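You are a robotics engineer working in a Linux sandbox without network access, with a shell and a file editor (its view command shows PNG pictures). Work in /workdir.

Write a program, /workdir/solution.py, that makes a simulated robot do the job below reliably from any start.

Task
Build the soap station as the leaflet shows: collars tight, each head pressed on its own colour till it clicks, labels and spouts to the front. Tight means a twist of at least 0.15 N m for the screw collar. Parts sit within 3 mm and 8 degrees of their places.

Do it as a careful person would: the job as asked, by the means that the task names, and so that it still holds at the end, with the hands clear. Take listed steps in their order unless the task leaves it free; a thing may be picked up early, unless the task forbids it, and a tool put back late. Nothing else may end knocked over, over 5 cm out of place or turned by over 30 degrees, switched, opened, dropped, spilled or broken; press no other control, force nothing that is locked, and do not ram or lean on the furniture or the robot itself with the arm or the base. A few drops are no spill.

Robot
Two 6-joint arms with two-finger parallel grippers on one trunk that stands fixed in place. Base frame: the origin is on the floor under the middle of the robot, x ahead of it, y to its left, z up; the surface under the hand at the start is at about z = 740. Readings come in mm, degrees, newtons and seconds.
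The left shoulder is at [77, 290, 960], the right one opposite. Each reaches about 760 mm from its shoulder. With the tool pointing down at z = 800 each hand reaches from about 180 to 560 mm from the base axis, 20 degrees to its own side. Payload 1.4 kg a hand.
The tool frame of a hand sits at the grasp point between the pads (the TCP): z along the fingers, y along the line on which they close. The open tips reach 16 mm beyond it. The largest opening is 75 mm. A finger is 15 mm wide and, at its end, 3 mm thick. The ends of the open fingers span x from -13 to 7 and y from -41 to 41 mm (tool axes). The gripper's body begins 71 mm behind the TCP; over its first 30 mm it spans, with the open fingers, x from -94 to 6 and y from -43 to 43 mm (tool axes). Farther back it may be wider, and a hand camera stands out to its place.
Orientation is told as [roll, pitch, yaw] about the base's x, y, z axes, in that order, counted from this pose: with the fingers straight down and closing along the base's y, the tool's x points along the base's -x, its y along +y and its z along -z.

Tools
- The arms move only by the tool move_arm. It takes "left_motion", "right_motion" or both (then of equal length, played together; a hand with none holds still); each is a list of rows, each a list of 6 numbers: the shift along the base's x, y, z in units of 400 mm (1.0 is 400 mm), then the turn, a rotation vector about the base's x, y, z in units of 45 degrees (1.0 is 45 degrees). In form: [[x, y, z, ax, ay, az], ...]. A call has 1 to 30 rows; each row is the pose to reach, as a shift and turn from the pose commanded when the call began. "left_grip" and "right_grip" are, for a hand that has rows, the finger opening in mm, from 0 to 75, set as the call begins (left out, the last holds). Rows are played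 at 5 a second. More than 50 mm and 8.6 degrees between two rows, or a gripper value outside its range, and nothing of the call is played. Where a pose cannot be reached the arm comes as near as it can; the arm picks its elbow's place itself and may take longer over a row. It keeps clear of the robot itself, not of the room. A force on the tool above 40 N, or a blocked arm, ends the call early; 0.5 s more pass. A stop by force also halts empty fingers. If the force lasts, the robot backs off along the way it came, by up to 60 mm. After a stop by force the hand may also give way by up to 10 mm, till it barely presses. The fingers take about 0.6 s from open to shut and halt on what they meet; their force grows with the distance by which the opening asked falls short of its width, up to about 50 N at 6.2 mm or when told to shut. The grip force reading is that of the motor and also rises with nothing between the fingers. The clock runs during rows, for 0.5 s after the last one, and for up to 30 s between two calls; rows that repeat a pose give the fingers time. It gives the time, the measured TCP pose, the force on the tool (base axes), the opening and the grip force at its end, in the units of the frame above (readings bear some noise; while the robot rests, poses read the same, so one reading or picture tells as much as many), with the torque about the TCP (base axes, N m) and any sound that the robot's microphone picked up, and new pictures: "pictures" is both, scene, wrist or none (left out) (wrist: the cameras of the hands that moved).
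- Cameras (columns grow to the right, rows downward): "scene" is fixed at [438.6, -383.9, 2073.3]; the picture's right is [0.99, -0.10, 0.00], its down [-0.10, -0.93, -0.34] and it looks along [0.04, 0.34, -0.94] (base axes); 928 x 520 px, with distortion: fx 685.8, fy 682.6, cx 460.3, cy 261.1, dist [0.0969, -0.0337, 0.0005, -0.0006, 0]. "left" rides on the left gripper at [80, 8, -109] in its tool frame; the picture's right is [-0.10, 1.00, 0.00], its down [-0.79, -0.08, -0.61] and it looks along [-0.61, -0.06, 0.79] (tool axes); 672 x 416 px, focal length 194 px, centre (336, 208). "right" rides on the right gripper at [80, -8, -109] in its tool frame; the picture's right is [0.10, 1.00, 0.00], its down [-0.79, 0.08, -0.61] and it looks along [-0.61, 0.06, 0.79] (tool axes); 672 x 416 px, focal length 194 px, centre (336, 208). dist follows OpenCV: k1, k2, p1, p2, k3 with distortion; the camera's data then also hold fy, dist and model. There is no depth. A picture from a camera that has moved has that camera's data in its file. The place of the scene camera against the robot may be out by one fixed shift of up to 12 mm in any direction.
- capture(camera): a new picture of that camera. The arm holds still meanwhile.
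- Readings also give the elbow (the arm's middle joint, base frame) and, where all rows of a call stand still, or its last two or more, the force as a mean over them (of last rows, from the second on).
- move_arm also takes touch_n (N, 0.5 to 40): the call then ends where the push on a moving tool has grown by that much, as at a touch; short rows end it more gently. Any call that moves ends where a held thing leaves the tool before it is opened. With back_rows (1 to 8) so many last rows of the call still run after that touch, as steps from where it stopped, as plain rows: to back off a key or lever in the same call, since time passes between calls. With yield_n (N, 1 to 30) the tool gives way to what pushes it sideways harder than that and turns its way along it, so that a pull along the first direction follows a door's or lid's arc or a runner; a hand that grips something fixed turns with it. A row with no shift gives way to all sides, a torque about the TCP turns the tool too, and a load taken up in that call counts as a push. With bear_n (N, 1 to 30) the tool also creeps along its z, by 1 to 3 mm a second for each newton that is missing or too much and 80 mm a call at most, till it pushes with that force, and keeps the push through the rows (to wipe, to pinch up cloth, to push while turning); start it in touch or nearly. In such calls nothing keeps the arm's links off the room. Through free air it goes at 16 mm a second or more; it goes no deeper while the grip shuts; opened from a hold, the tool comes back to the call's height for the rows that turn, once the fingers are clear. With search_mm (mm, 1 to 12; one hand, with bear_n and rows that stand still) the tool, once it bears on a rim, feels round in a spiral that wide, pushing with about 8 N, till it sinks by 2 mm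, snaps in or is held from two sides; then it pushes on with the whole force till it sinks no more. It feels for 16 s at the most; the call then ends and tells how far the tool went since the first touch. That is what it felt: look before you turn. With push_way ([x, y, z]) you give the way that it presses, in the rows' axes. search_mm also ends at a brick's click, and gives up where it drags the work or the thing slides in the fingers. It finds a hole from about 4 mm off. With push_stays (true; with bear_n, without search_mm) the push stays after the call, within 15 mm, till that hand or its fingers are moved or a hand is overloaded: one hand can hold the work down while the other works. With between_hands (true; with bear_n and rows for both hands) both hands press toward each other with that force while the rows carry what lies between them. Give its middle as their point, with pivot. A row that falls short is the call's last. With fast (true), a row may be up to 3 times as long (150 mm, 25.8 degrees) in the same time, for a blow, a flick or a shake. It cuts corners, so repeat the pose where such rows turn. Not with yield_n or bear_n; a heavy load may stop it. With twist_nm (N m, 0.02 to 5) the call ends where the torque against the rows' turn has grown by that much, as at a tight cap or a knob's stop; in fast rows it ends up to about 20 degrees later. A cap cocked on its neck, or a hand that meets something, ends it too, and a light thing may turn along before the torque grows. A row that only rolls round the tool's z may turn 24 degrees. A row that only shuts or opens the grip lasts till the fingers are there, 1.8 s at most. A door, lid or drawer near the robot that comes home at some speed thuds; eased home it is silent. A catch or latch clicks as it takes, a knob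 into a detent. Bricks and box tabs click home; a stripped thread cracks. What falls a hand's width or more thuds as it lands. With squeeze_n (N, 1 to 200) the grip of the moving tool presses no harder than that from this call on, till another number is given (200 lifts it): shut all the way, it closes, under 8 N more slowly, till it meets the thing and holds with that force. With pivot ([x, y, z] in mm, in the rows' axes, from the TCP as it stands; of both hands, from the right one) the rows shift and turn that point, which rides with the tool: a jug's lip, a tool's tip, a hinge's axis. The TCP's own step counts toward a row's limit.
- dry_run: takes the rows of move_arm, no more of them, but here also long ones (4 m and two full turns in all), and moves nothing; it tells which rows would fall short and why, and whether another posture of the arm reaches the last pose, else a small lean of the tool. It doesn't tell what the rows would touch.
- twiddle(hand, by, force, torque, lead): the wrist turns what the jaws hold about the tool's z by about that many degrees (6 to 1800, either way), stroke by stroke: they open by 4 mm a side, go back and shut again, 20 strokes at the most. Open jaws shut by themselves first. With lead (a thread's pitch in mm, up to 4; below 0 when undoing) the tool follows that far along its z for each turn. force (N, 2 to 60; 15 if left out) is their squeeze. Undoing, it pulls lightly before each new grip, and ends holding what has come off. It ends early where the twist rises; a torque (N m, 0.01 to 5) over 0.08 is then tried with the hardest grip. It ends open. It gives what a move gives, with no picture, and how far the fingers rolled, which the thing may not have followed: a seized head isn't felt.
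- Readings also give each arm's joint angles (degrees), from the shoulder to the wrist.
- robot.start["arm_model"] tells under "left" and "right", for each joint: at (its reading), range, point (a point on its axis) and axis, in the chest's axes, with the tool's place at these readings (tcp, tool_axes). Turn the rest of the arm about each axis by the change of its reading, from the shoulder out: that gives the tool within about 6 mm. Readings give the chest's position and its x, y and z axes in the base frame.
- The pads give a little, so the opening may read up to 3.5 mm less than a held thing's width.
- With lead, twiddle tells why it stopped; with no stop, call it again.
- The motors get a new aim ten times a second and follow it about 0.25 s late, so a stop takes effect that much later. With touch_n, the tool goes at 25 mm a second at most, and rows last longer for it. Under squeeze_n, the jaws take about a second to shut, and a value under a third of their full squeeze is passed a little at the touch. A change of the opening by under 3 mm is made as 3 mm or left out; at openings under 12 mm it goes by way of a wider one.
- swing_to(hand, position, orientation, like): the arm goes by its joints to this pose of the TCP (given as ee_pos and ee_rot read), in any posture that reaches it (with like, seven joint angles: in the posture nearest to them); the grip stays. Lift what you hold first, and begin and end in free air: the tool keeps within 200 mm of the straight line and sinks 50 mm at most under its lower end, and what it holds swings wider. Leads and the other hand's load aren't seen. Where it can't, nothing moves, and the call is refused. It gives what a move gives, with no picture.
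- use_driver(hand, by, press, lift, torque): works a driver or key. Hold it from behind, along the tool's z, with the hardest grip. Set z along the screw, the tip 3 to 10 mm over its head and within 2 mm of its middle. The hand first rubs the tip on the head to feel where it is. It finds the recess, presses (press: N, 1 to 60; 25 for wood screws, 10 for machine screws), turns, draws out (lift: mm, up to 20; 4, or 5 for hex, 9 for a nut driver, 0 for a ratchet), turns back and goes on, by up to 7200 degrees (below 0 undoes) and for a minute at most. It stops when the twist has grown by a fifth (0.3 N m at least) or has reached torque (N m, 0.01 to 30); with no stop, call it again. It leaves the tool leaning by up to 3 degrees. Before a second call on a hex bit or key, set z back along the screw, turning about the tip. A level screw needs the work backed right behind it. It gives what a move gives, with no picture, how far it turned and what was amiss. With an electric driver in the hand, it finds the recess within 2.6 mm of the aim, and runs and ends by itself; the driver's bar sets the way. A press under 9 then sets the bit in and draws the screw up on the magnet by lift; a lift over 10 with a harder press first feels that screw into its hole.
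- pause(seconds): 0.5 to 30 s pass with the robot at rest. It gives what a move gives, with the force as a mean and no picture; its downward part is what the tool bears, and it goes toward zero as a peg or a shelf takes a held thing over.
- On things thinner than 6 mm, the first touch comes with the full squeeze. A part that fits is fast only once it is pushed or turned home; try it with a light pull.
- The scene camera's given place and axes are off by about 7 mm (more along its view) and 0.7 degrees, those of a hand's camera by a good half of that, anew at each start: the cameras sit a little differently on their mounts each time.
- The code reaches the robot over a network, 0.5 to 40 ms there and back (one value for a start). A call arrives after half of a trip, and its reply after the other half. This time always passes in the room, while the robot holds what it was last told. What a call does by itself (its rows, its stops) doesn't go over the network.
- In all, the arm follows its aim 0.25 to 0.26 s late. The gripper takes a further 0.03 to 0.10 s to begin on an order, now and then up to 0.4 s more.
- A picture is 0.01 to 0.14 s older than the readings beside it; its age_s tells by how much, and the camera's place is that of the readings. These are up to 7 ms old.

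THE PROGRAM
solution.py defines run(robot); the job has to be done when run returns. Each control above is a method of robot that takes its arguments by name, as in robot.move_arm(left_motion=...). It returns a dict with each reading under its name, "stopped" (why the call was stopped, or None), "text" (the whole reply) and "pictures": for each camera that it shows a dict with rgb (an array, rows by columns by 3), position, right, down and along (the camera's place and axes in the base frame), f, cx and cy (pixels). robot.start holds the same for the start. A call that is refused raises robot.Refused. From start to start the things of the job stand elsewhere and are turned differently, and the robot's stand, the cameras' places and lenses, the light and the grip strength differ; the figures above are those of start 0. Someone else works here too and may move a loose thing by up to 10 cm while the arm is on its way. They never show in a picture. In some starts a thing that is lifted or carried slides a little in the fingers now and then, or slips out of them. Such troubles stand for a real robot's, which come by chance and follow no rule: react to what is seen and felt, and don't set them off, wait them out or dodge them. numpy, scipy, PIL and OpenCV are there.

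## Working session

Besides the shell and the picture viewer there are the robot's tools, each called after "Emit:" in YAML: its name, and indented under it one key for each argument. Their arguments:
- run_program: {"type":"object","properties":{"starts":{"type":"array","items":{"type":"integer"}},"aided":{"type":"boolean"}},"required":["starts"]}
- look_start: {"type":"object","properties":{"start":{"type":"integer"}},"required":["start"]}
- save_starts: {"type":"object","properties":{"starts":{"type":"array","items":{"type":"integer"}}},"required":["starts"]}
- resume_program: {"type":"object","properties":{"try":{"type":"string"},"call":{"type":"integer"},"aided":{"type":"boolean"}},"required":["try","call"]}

Start 0 reads:
time_s: 0.0
left_ee_pos: [303.8, 137.4, 968.3]
left_ee_rot: [-0.3, 0.1, -0.3]
left_contact_force: [0.2, -0.3, -0.8]
left_torque: [-0.02, 0.0, -0.01]
left_opening: 75.0
left_grasp_force: 0.1
left_joint angles: [29.3, 12.8, 0.0, 93.0, 74.2, 89.7, 29.1]
left_elbow: [128.0, 261.8, 1217.0]
right_ee_pos: [318.0, -103.1, 968.7]
right_ee_rot: [0.5, -0.1, 0.1]
right_contact_force: [-0.9, -1.2, -0.1]
right_torque: [0.01, 0.02, -0.02]
right_opening: 75.0
right_grasp_force: 0.2
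right_joint angles: [33.0, 19.2, 0.0, 84.7, 75.8, 89.6, 32.9]
right_elbow: [149.1, -241.9, 1209.0]
chest position: [-0.0, 0.1, 960.1]
chest axes: [[1.0, 0.0, 0.0], [0.0, 1.0, 0.0], [0.0, 0.0, 1.0]]
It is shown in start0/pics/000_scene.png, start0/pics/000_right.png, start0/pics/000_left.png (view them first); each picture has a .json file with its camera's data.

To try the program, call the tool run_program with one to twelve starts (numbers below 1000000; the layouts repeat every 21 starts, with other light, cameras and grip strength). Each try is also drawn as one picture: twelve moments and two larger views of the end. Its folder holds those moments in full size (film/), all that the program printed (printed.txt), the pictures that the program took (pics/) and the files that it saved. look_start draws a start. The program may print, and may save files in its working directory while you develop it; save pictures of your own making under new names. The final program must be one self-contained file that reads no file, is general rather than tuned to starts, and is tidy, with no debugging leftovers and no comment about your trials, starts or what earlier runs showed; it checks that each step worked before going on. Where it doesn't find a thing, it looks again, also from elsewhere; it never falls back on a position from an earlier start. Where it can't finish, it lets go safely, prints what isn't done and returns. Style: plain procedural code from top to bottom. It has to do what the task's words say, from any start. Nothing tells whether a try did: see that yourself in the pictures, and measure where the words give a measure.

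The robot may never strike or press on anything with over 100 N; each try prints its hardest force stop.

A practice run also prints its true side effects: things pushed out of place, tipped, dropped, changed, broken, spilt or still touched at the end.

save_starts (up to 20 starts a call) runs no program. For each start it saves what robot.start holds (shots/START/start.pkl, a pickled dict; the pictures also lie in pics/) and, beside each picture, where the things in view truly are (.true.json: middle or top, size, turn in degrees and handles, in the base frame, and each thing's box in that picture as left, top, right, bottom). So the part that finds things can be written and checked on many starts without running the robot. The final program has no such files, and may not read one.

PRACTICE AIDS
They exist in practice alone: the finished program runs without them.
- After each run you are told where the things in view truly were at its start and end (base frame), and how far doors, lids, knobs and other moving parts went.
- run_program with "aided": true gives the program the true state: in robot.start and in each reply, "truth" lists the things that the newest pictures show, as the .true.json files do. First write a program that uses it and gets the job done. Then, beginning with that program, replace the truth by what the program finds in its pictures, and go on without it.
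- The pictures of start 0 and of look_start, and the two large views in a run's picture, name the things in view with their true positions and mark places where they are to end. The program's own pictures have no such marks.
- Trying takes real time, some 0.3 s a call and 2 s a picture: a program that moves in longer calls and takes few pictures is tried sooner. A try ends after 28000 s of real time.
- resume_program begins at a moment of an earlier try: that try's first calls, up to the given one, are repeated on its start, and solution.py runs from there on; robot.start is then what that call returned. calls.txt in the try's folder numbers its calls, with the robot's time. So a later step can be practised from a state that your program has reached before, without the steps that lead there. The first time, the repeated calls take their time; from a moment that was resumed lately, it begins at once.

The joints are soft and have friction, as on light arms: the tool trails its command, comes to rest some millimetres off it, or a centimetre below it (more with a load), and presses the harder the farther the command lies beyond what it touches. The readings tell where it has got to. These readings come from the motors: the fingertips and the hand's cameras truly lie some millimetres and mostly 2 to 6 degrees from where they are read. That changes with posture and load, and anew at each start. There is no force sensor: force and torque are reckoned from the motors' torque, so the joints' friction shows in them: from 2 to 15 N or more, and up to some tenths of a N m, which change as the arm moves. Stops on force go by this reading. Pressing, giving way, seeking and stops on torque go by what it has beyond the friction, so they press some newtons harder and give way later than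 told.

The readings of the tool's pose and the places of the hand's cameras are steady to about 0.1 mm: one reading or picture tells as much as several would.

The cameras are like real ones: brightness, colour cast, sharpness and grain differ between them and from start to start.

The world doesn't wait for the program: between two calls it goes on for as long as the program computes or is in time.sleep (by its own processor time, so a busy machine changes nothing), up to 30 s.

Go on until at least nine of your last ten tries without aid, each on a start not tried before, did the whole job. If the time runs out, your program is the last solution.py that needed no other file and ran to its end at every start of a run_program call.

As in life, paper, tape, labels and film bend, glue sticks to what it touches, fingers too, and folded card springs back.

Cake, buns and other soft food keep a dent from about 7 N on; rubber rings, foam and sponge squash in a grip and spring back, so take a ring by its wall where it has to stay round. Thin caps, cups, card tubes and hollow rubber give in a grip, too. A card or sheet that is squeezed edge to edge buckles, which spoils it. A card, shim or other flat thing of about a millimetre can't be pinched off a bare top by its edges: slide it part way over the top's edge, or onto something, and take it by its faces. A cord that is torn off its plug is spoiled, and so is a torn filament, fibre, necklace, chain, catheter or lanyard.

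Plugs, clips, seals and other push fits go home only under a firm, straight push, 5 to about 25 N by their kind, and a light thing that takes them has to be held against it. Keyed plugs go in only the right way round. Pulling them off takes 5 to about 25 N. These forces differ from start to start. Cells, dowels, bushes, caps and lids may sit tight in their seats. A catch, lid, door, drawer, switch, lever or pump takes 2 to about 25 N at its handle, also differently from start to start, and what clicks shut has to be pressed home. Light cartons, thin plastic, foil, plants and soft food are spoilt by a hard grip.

```bash
cd /workdir; ls -laR . | head -50; cat start0/pics/*.json; nproc; free -g; python3 -c "import cv2, scipy, numpy; print(cv2.__version__, scipy.__version__, numpy.__version__)"; pip list 2>/dev/null
```

```text
.:
total 16
drwxr-xr-x  4 agent agent 4096 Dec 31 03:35 .
drwxr-xr-x 22 root  root  4096 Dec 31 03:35 ..
drwxr-xr-x  2 agent agent 4096 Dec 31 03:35 pics
drwxr-xr-x  3 agent agent 4096 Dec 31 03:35 start0

./pics:
total 8
drwxr-xr-x 2 agent agent 4096 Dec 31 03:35 .
drwxr-xr-x 4 agent agent 4096 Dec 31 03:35 ..

./start0:
total 12
drwxr-xr-x 3 agent agent 4096 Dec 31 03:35 .
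drwxr-xr-x 4 agent agent 4096 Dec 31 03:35 ..
drwxr-xr-x 2 agent agent 4096 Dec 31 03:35 pics

./start0/pics:
total 1580
drwxr-xr-x 2 agent agent   4096 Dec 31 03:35 .
drwxr-xr-x 3 agent agent   4096 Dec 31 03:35 ..
-rw-r--r-- 1 agent agent    197 Jan  1  1970 000_left.json
-rw-r--r-- 1 agent agent 432287 Jan  1  1970 000_left.png
-rw-r--r-- 1 agent agent    194 Jan  1  1970 000_right.json
-rw-r--r-- 1 agent agent 475500 Jan  1  1970 000_right.png
-rw-r--r-- 1 agent agent    276 Jan  1  1970 000_scene.json
-rw-r--r-- 1 agent agent 680917 Jan  1  1970 000_scene.png
{"position": [224.9, 145.0, 1076.7], "right": [0.102, 0.9948, -0.0056], "down": [0.7884, -0.0774, 0.6103], "along": [0.6067, -0.0667, -0.7922], "f": 194.2, "cx": 336.0, "cy": 208.0, "age_s": 0.091}{"position": [237.8, -111.7, 1077.1], "right": [-0.0986, 0.9951, 0.0082], "down": [0.7862, 0.0729, 0.6136], "along": [0.61, 0.067, -0.7895], "f": 194.2, "cx": 336.0, "cy": 208.0, "age_s": 0.108}{"position": [438.6, -383.9, 2073.3], "right": [0.9947, -0.1026, 0.0], "down": [-0.0964, -0.9343, -0.3431], "along": [0.0352, 0.3413, -0.9393], "f": 685.8, "cx": 460.3, "cy": 261.1, "fy": 682.6, "dist": [0.0969, -0.0337, 0.0005, -0.0006, 0], "model": "radial", "age_s": 0.096}2
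               total        used        free      shared  buff/cache   available
Mem:               3           0           3           0           0           3
Swap:              0           0           0
4.12.0 1.16.1 2.3.5
```

View /workdir/start0/pics/000_scene.png

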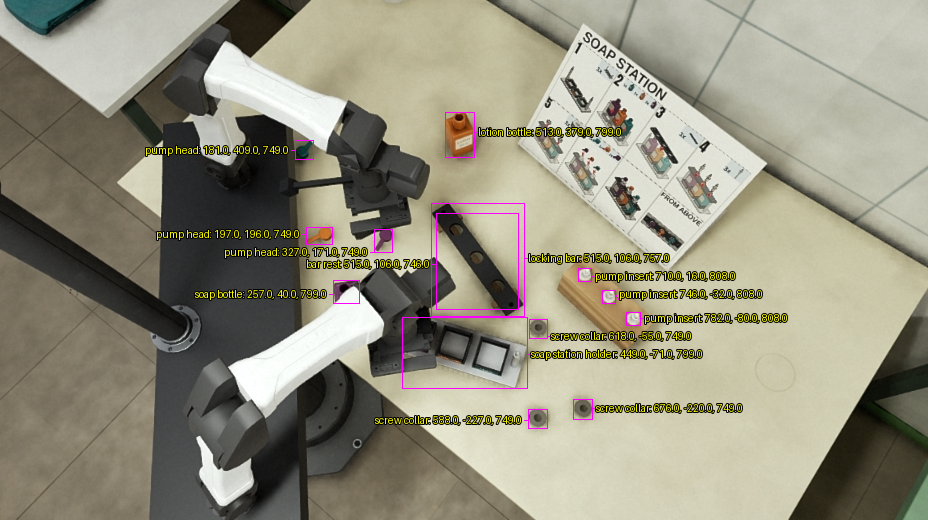

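View /workdir/start0/pics/000_right.png

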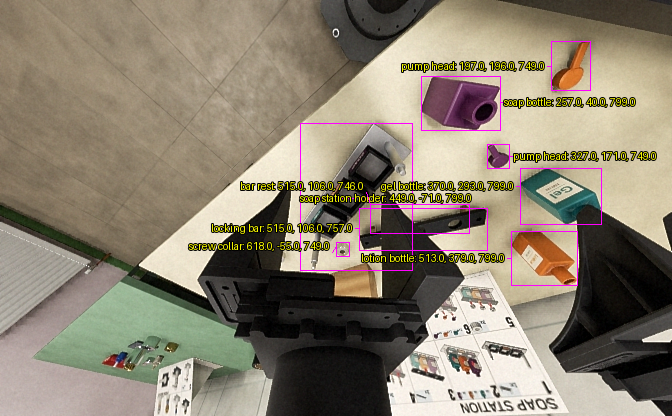

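View /workdir/start0/pics/000_left.png

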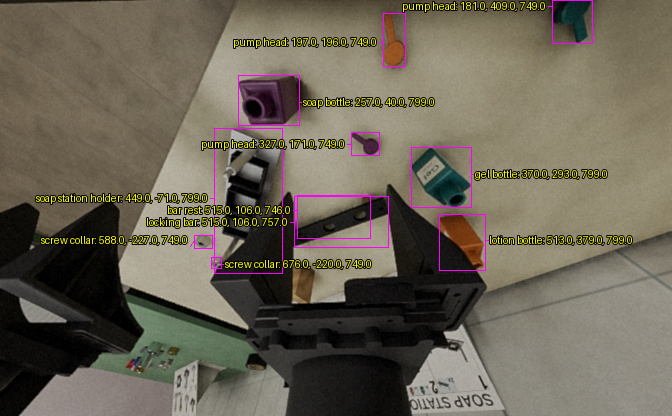

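Emit:
save_starts:
  starts: [0,1,2,3,4,5,6,7,8,9,10,11,12,13,14,15,16,17,18,19]

```text
shots/0: start.pkl, pics/000_scene.true.json, pics/000_right.true.json, pics/000_left.true.json
shots/1: start.pkl, pics/000_scene.true.json, pics/000_right.true.json, pics/000_left.true.json
shots/2: start.pkl, pics/000_scene.true.json, pics/000_right.true.json, pics/000_left.true.json
shots/3: start.pkl, pics/000_scene.true.json, pics/000_right.true.json, pics/000_left.true.json
shots/4: start.pkl, pics/000_scene.true.json, pics/000_right.true.json, pics/000_left.true.json
shots/5: start.pkl, pics/000_scene.true.json, pics/000_right.true.json, pics/000_left.true.json
shots/6: start.pkl, pics/000_scene.true.json, pics/000_right.true.json, pics/000_left.true.json
shots/7: start.pkl, pics/000_scene.true.json, pics/000_right.true.json, pics/000_left.true.json
shots/8: start.pkl, pics/000_scene.true.json, pics/000_right.true.json, pics/000_left.true.json
shots/9: start.pkl, pics/000_scene.true.json, pics/000_right.true.json, pics/000_left.true.json
shots/10: start.pkl, pics/000_scene.true.json, pics/000_right.true.json, pics/000_left.true.json
shots/11: start.pkl, pics/000_scene.true.json, pics/000_right.true.json, pics/000_left.true.json
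shots/12: start.pkl, pics/000_scene.true.json, pics/000_right.true.json, pics/000_left.true.json
shots/13: start.pkl, pics/000_scene.true.json, pics/000_right.true.json, pics/000_left.true.json
shots/14: start.pkl, pics/000_scene.true.json, pics/000_right.true.json, pics/000_left.true.json
shots/15: start.pkl, pics/000_scene.true.json, pics/000_right.true.json, pics/000_left.true.json
shots/16: start.pkl, pics/000_scene.true.json, pics/000_right.true.json, pics/000_left.true.json
shots/17: start.pkl, pics/000_scene.true.json, pics/000_right.true.json, pics/000_left.true.json
shots/18: start.pkl, pics/000_scene.true.json, pics/000_right.true.json, pics/000_left.true.json
shots/19: start.pkl, pics/000_scene.true.json, pics/000_right.true.json, pics/000_left.true.json
```

Emit:
look_start:
  start: 1

```text
time_s: 0.0
left_ee_pos: [237.7, 489.7, 969.4]
left_ee_rot: [0.3, 0.1, 0.3]
left_contact_force: [1.1, -0.2, 0.9]
left_torque: [0.0, 0.01, -0.01]
left_opening: 74.9
left_grasp_force: 0.0
left_joint angles: [-40.5, 4.2, 0.0, 102.7, 73.0, 90.3, -40.1]
left_elbow: [90.0, 325.0, 1223.0]
right_ee_pos: [280.6, -432.2, 967.1]
right_ee_rot: [-0.6, 0.0, -0.3]
right_contact_force: [0.4, -0.9, 0.5]
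right_torque: [0.03, 0.03, -0.02]
right_opening: 74.9
right_grasp_force: 0.1
right_joint angles: [-26.3, 5.0, 0.0, 102.3, 72.4, 90.5, -26.0]
right_elbow: [98.0, -319.1, 1222.8]
chest position: [0.1, 0.1, 960.0]
chest axes: [[1.0, -0.0004, 0.0], [0.0004, 1.0, 0.0], [0.0, 0.0, 1.0]]
pictures: runs/002_start1/pics/000_scene.png, runs/002_start1/pics/000_right.png, runs/002_start1/pics/000_left.png
```

```bash
cd /workdir; ls . shots/0 shots/0/pics runs runs/*; cat shots/0/pics/000_scene.true.json; echo; python3 -c "
import pickle
d=pickle.load(open('shots/0/start.pkl','rb'))
for k,v in d.items():
    if k=='pictures':
        for c,p in v.items(): print(c,{a:(b if a!='rgb' else b.shape) for a,b in p.items()})
    else: print(k,':',v)
"
```

```text
.:
pics
runs
shots
start0

runs:
002_start1

runs/002_start1:
pics

shots/0:
pics
start.pkl

shots/0/pics:
000_left.json
000_left.png
000_left.true.json
000_right.json
000_right.png
000_right.true.json
000_scene.json
000_scene.png
000_scene.true.json
{"time_s": 0.0, "things": [{"name": "soap station holder", "centre": [449.0, -71.0, 799.0], "size": [274.0, 86.0, 119.0], "yaw": -24.0, "tilt": 0, "foot_top_z": [740.0, 859.0], "box": [402, 317, 527, 388]}, {"name": "locking bar", "centre": [515.0, 106.0, 757.0], "size": [270.0, 42.0, 11.0], "yaw": -63.0, "tilt": 0, "foot_top_z": [752.0, 763.0], "box": [431, 203, 524, 316]}, {"name": "soap bottle", "centre": [257.0, 40.0, 799.0], "size": [48.0, 48.0, 118.0], "yaw": 91.0, "tilt": 0, "foot_top_z": [740.0, 858.0], "box": [333, 280, 359, 303]}, {"name": "pump insert", "centre": [710.0, 16.0, 808.0], "size": [24.0, 24.0, 127.0], "yaw": -53.0, "tilt": 0, "foot_top_z": [745.0, 872.0], "box": [578, 268, 591, 281]}, {"name": "lotion bottle", "centre": [513.0, 379.0, 799.0], "size": [48.0, 48.0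, 118.0], "yaw": 16.0, "tilt": 0, "foot_top_z": [740.0, 858.0], "box": [445, 112, 474, 157]}, {"name": "pump insert", "centre": [746.0, -32.0, 808.0], "size": [24.0, 24.0, 127.0], "yaw": -53.0, "tilt": 0, "foot_top_z": [745.0, 872.0], "box": [602, 290, 615, 303]}, {"name": "gel bottle", "centre": [370.0, 293.0, 799.0], "size": [48.0, 48.0, 118.0], "yaw": -35.0, "tilt": 0, "foot_top_z": [740.0, 858.0]}, {"name": "pump insert", "centre": [782.0, -80.0, 808.0], "size": [24.0, 24.0, 127.0], "yaw": -53.0, "tilt": 0, "foot_top_z": [745.0, 872.0], "box": [626, 312, 640, 325]}, {"name": "screw collar", "centre": [618.0, -55.0, 749.0], "size": [33.0, 33.0, 18.0], "yaw": -68.0, "tilt": 0, "foot_top_z": [740.0, 758.0], "box": [529, 319, 547, 338]}, {"name": "pump head", "centre": [327.0, 171.0, 749.0], "size": [27.0, 54.0, 18.0], "yaw": -34.0, "tilt": 0, "foot_top_z": [740.0, 758.0], "box": [374, 229, 392, 252]}, {"name": "screw collar", "centre": [588.0, -227.0, 749.0], "size": [33.0, 33.0, 18.0], "yaw": -47.0, "tilt": 0, "foot_top_z": [740.0, 758.0], "box": [528, 409, 547, 428]}, {"name": "pump head", "centre": [197.0, 196.0, 749.0], "size": [27.0, 54.0, 18.0], "yaw": -69.0, "tilt": 0, "foot_top_z": [740.0, 758.0], "box": [306, 227, 332, 244]}, {"name": "screw collar", "centre": [676.0, -220.0, 749.0], "size": [33.0, 33.0, 18.0], "yaw": 29.0, "tilt": 0, "foot_top_z": [740.0, 758.0], "box": [573, 399, 592, 419]}, {"name": "pump head", "centre": [181.0, 409.0, 749.0], "size": [27.0, 54.0, 18.0], "yaw": 135.0, "tilt": 0, "foot_top_z": [740.0, 758.0], "box": [295, 140, 313, 159]}, {"name": "bar rest", "centre": [515.0, 106.0, 746.0], "size": [212.0, 60.0, 12.0], "yaw": -63.0, "tilt": 0, "foot_top_z": [740.0, 752.0], "box": [436, 213, 518, 309]}]}
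stopped : None
text : time_s: 0.0
left_ee_pos: [303.8, 137.4, 968.3]
left_ee_rot: [-0.3, 0.1, -0.3]
left_contact_force: [0.2, -0.3, -0.8]
left_torque: [-0.02, 0.0, -0.01]
left_opening: 75.0
left_grasp_force: 0.1
left_joint angles: [29.3, 12.8, 0.0, 93.0, 74.2, 89.7, 29.1]
left_elbow: [128.0, 261.8, 1217.0]
right_ee_pos: [318.0, -103.1, 968.7]
right_ee_rot: [0.5, -0.1, 0.1]
right_contact_force: [-0.9, -1.2, -0.1]
right_torque: [0.01, 0.02, -0.02]
right_opening: 75.0
right_grasp_force: 0.2
right_joint angles: [33.0, 19.2, 0.0, 84.7, 75.8, 89.6, 32.9]
right_elbow: [149.1, -241.9, 1209.0]
chest position: [-0.0, 0.1, 960.1]
chest axes: [[1.0, 0.0, 0.0], [0.0, 1.0, 0.0], [0.0, 0.0, 1.0]]
time_s : 0.0
left_ee_pos : [303.8, 137.4, 968.3]
left_ee_rot : [-0.3, 0.1, -0.3]
left_contact_force : [0.2, -0.3, -0.8]
left_torque : [-0.02, 0.0, -0.01]
left_opening : 75.0
left_grasp_force : 0.1
left_joint angles : [29.3, 12.8, 0.0, 93.0, 74.2, 89.7, 29.1]
left_elbow : [128.0, 261.8, 1217.0]
right_ee_pos : [318.0, -103.1, 968.7]
right_ee_rot : [0.5, -0.1, 0.1]
right_contact_force : [-0.9, -1.2, -0.1]
right_torque : [0.01, 0.02, -0.02]
right_opening : 75.0
right_grasp_force : 0.2
right_joint angles : [33.0, 19.2, 0.0, 84.7, 75.8, 89.6, 32.9]
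right_elbow : [149.1, -241.9, 1209.0]
chest position : [-0.0, 0.1, 960.1]
chest axes : [[1.0, 0.0, 0.0], [0.0, 1.0, 0.0], [0.0, 0.0, 1.0]]
scene {'position': array([ 438.6, -383.9, 2073.3]), 'right': array([ 0.9947, -0.1026,  0.    ]), 'down': array([-0.0964, -0.9343, -0.3431]), 'along': array([ 0.0352,  0.3413, -0.9393]), 'f': 685.8, 'cx': 460.3, 'cy': 261.1, 'fy': 682.6, 'dist': array([ 0.0969, -0.0337,  0.0005, -0.0006,  0.    ]), 'model': 'radial', 'age_s': 0.096, 'rgb': (520, 928, 3)}
right {'position': array([ 237.8, -111.7, 1077.1]), 'right': array([-0.0986,  0.9951,  0.0082]), 'down': array([0.7862, 0.0729, 0.6136]), 'along': array([ 0.61  ,  0.067 , -0.7895]), 'f': 194.2, 'cx': 336.0, 'cy': 208.0, 'age_s': 0.108, 'rgb': (416, 672, 3)}
left {'position': array([ 224.9,  145. , 1076.7]), 'right': array([ 0.102 ,  0.9948, -0.0056]), 'down': array([ 0.7884, -0.0774,  0.6103]), 'along': array([ 0.6067, -0.0667, -0.7922]), 'f': 194.2, 'cx': 336.0, 'cy': 208.0, 'age_s': 0.091, 'rgb': (416, 672, 3)}
arm_model : {'left': {'at': [29.32, 12.79, 0.0, 93.01, 74.16, 89.68, 29.06], 'range': [[-148.0, 173.0], [-88.0, 118.0], [0.0, 0.0], [2.0, 175.0], [-88.0, 88.0], [2.0, 178.0], [-118.0, 118.0]], 'point': [[60.0, 300.0, -40.9], [77.4, 290.2, 0.0], [77.4, 290.2, 0.0], [128.4, 261.6, 257.4], [348.2, 138.1, 248.5], [382.7, 118.8, 174.5], [348.2, 137.9, 139.2]], 'axis': [[0.0, 0.0, -1.0], [0.4897, 0.8719, 0.0], [0.0, 0.0, 0.0], [0.4897, 0.8719, 0.0], [0.4897, 0.8719, 0.0], [0.8719, -0.4897, 0.0008], [0.002, 0.0052, 1.0]], 'slides': [False, False, False, False, False, False, False], 'tcp': [303.9, 137.4, 8.3], 'tool_axes': [[-1.0, 0.0045, 0.002], [0.0045, 1.0, -0.0052], [-0.002, -0.0052, -1.0]]}, 'right': {'at': [32.96, 19.16, 0.0, 84.67, 75.82, 89.64, 32.88], 'range': [[-148.0, 173.0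], [-88.0, 118.0], [0.0, 0.0], [2.0, 175.0], [-88.0, 88.0], [2.0, 178.0], [-118.0, 118.0]], 'point': [[60.0, -300.0, -40.9], [76.8, -289.1, 0.0], [76.8, -289.1, 0.0], [149.5, -242.0, 249.4], [361.1, -104.7, 249.0], [394.7, -83.0, 175.3], [361.6, -104.2, 139.7]], 'axis': [[0.0, 0.0, 1.0], [-0.544, 0.8391, 0.0], [0.0, 0.0, 0.0], [-0.544, 0.8391, 0.0], [-0.544, 0.8391, 0.0], [-0.8391, -0.544, -0.006], [0.0016, 0.0085, -1.0]], 'slides': [False, False, False, False, False, False, False], 'tcp': [317.8, -103.1, 8.7], 'tool_axes': [[-1.0, -0.0013, -0.0017], [-0.0013, 1.0, 0.0085], [0.0016, 0.0085, -1.0]]}}
```

View /workdir/runs/002_start1/pics/000_scene.png

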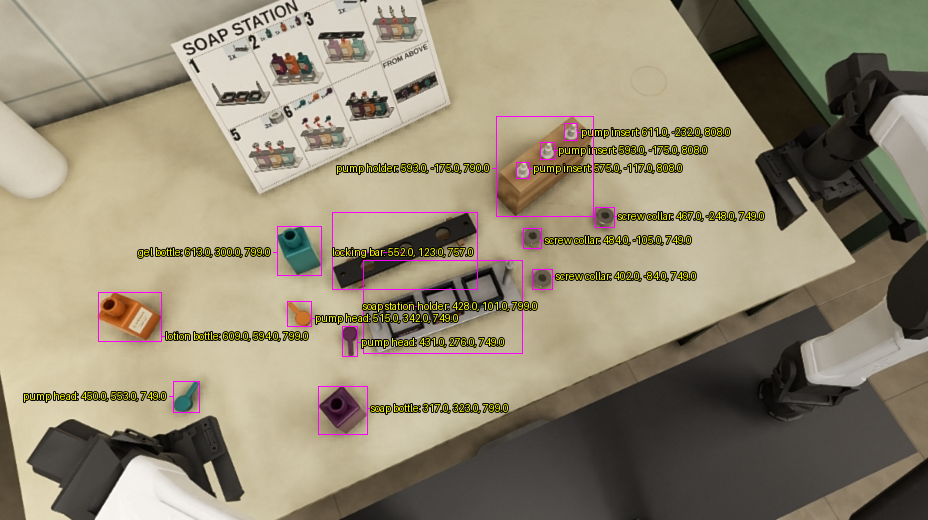

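Emit:
save_starts:
  starts: [20,21,22,23,24,25,26,27,28,29,30,31,32,33,34,35,36,37,38,39]

```text
shots/20: start.pkl, pics/000_scene.true.json, pics/000_right.true.json, pics/000_left.true.json
shots/21: start.pkl, pics/000_scene.true.json, pics/000_right.true.json, pics/000_left.true.json
shots/22: start.pkl, pics/000_scene.true.json, pics/000_right.true.json, pics/000_left.true.json
shots/23: start.pkl, pics/000_scene.true.json, pics/000_right.true.json, pics/000_left.true.json
shots/24: start.pkl, pics/000_scene.true.json, pics/000_right.true.json, pics/000_left.true.json
shots/25: start.pkl, pics/000_scene.true.json, pics/000_right.true.json, pics/000_left.true.json
shots/26: start.pkl, pics/000_scene.true.json, pics/000_right.true.json, pics/000_left.true.json
shots/27: start.pkl, pics/000_scene.true.json, pics/000_right.true.json, pics/000_left.true.json
shots/28: start.pkl, pics/000_scene.true.json, pics/000_right.true.json, pics/000_left.true.json
shots/29: start.pkl, pics/000_scene.true.json, pics/000_right.true.json, pics/000_left.true.json
shots/30: start.pkl, pics/000_scene.true.json, pics/000_right.true.json, pics/000_left.true.json
shots/31: start.pkl, pics/000_scene.true.json, pics/000_right.true.json, pics/000_left.true.json
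shots/32: start.pkl, pics/000_scene.true.json, pics/000_right.true.json, pics/000_left.true.json
shots/33: start.pkl, pics/000_scene.true.json, pics/000_right.true.json, pics/000_left.true.json
shots/34: start.pkl, pics/000_scene.true.json, pics/000_right.true.json, pics/000_left.true.json
shots/35: start.pkl, pics/000_scene.true.json, pics/000_right.true.json, pics/000_left.true.json
shots/36: start.pkl, pics/000_scene.true.json, pics/000_right.true.json, pics/000_left.true.json
shots/37: start.pkl, pics/000_scene.true.json, pics/000_right.true.json, pics/000_left.true.json
shots/38: start.pkl, pics/000_scene.true.json, pics/000_right.true.json, pics/000_left.true.json
shots/39: start.pkl, pics/000_scene.true.json, pics/000_right.true.json, pics/000_left.true.json
```

```bash
cd /workdir; mkdir -p tmp; cat > tmp/mont.py <<'E'
import pickle,cv2,numpy as np
for g in range(4):
    ims=[]
    for s in range(g*6,g*6+6):
        d=pickle.load(open(f'shots/{s}/start.pkl','rb'))
        im=d['pictures']['scene']['rgb'][:,:,::-1].copy()
        cv2.putText(im,str(s),(10,30),0,1,(0,0,255),2)
        ims.append(im)
    cv2.imwrite(f'tmp/m{g}.png',np.vstack([np.hstack(ims[i:i+2]) for i in (0,2,4)]))
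E
python3 tmp/mont.py
```

```text
(no output)
```

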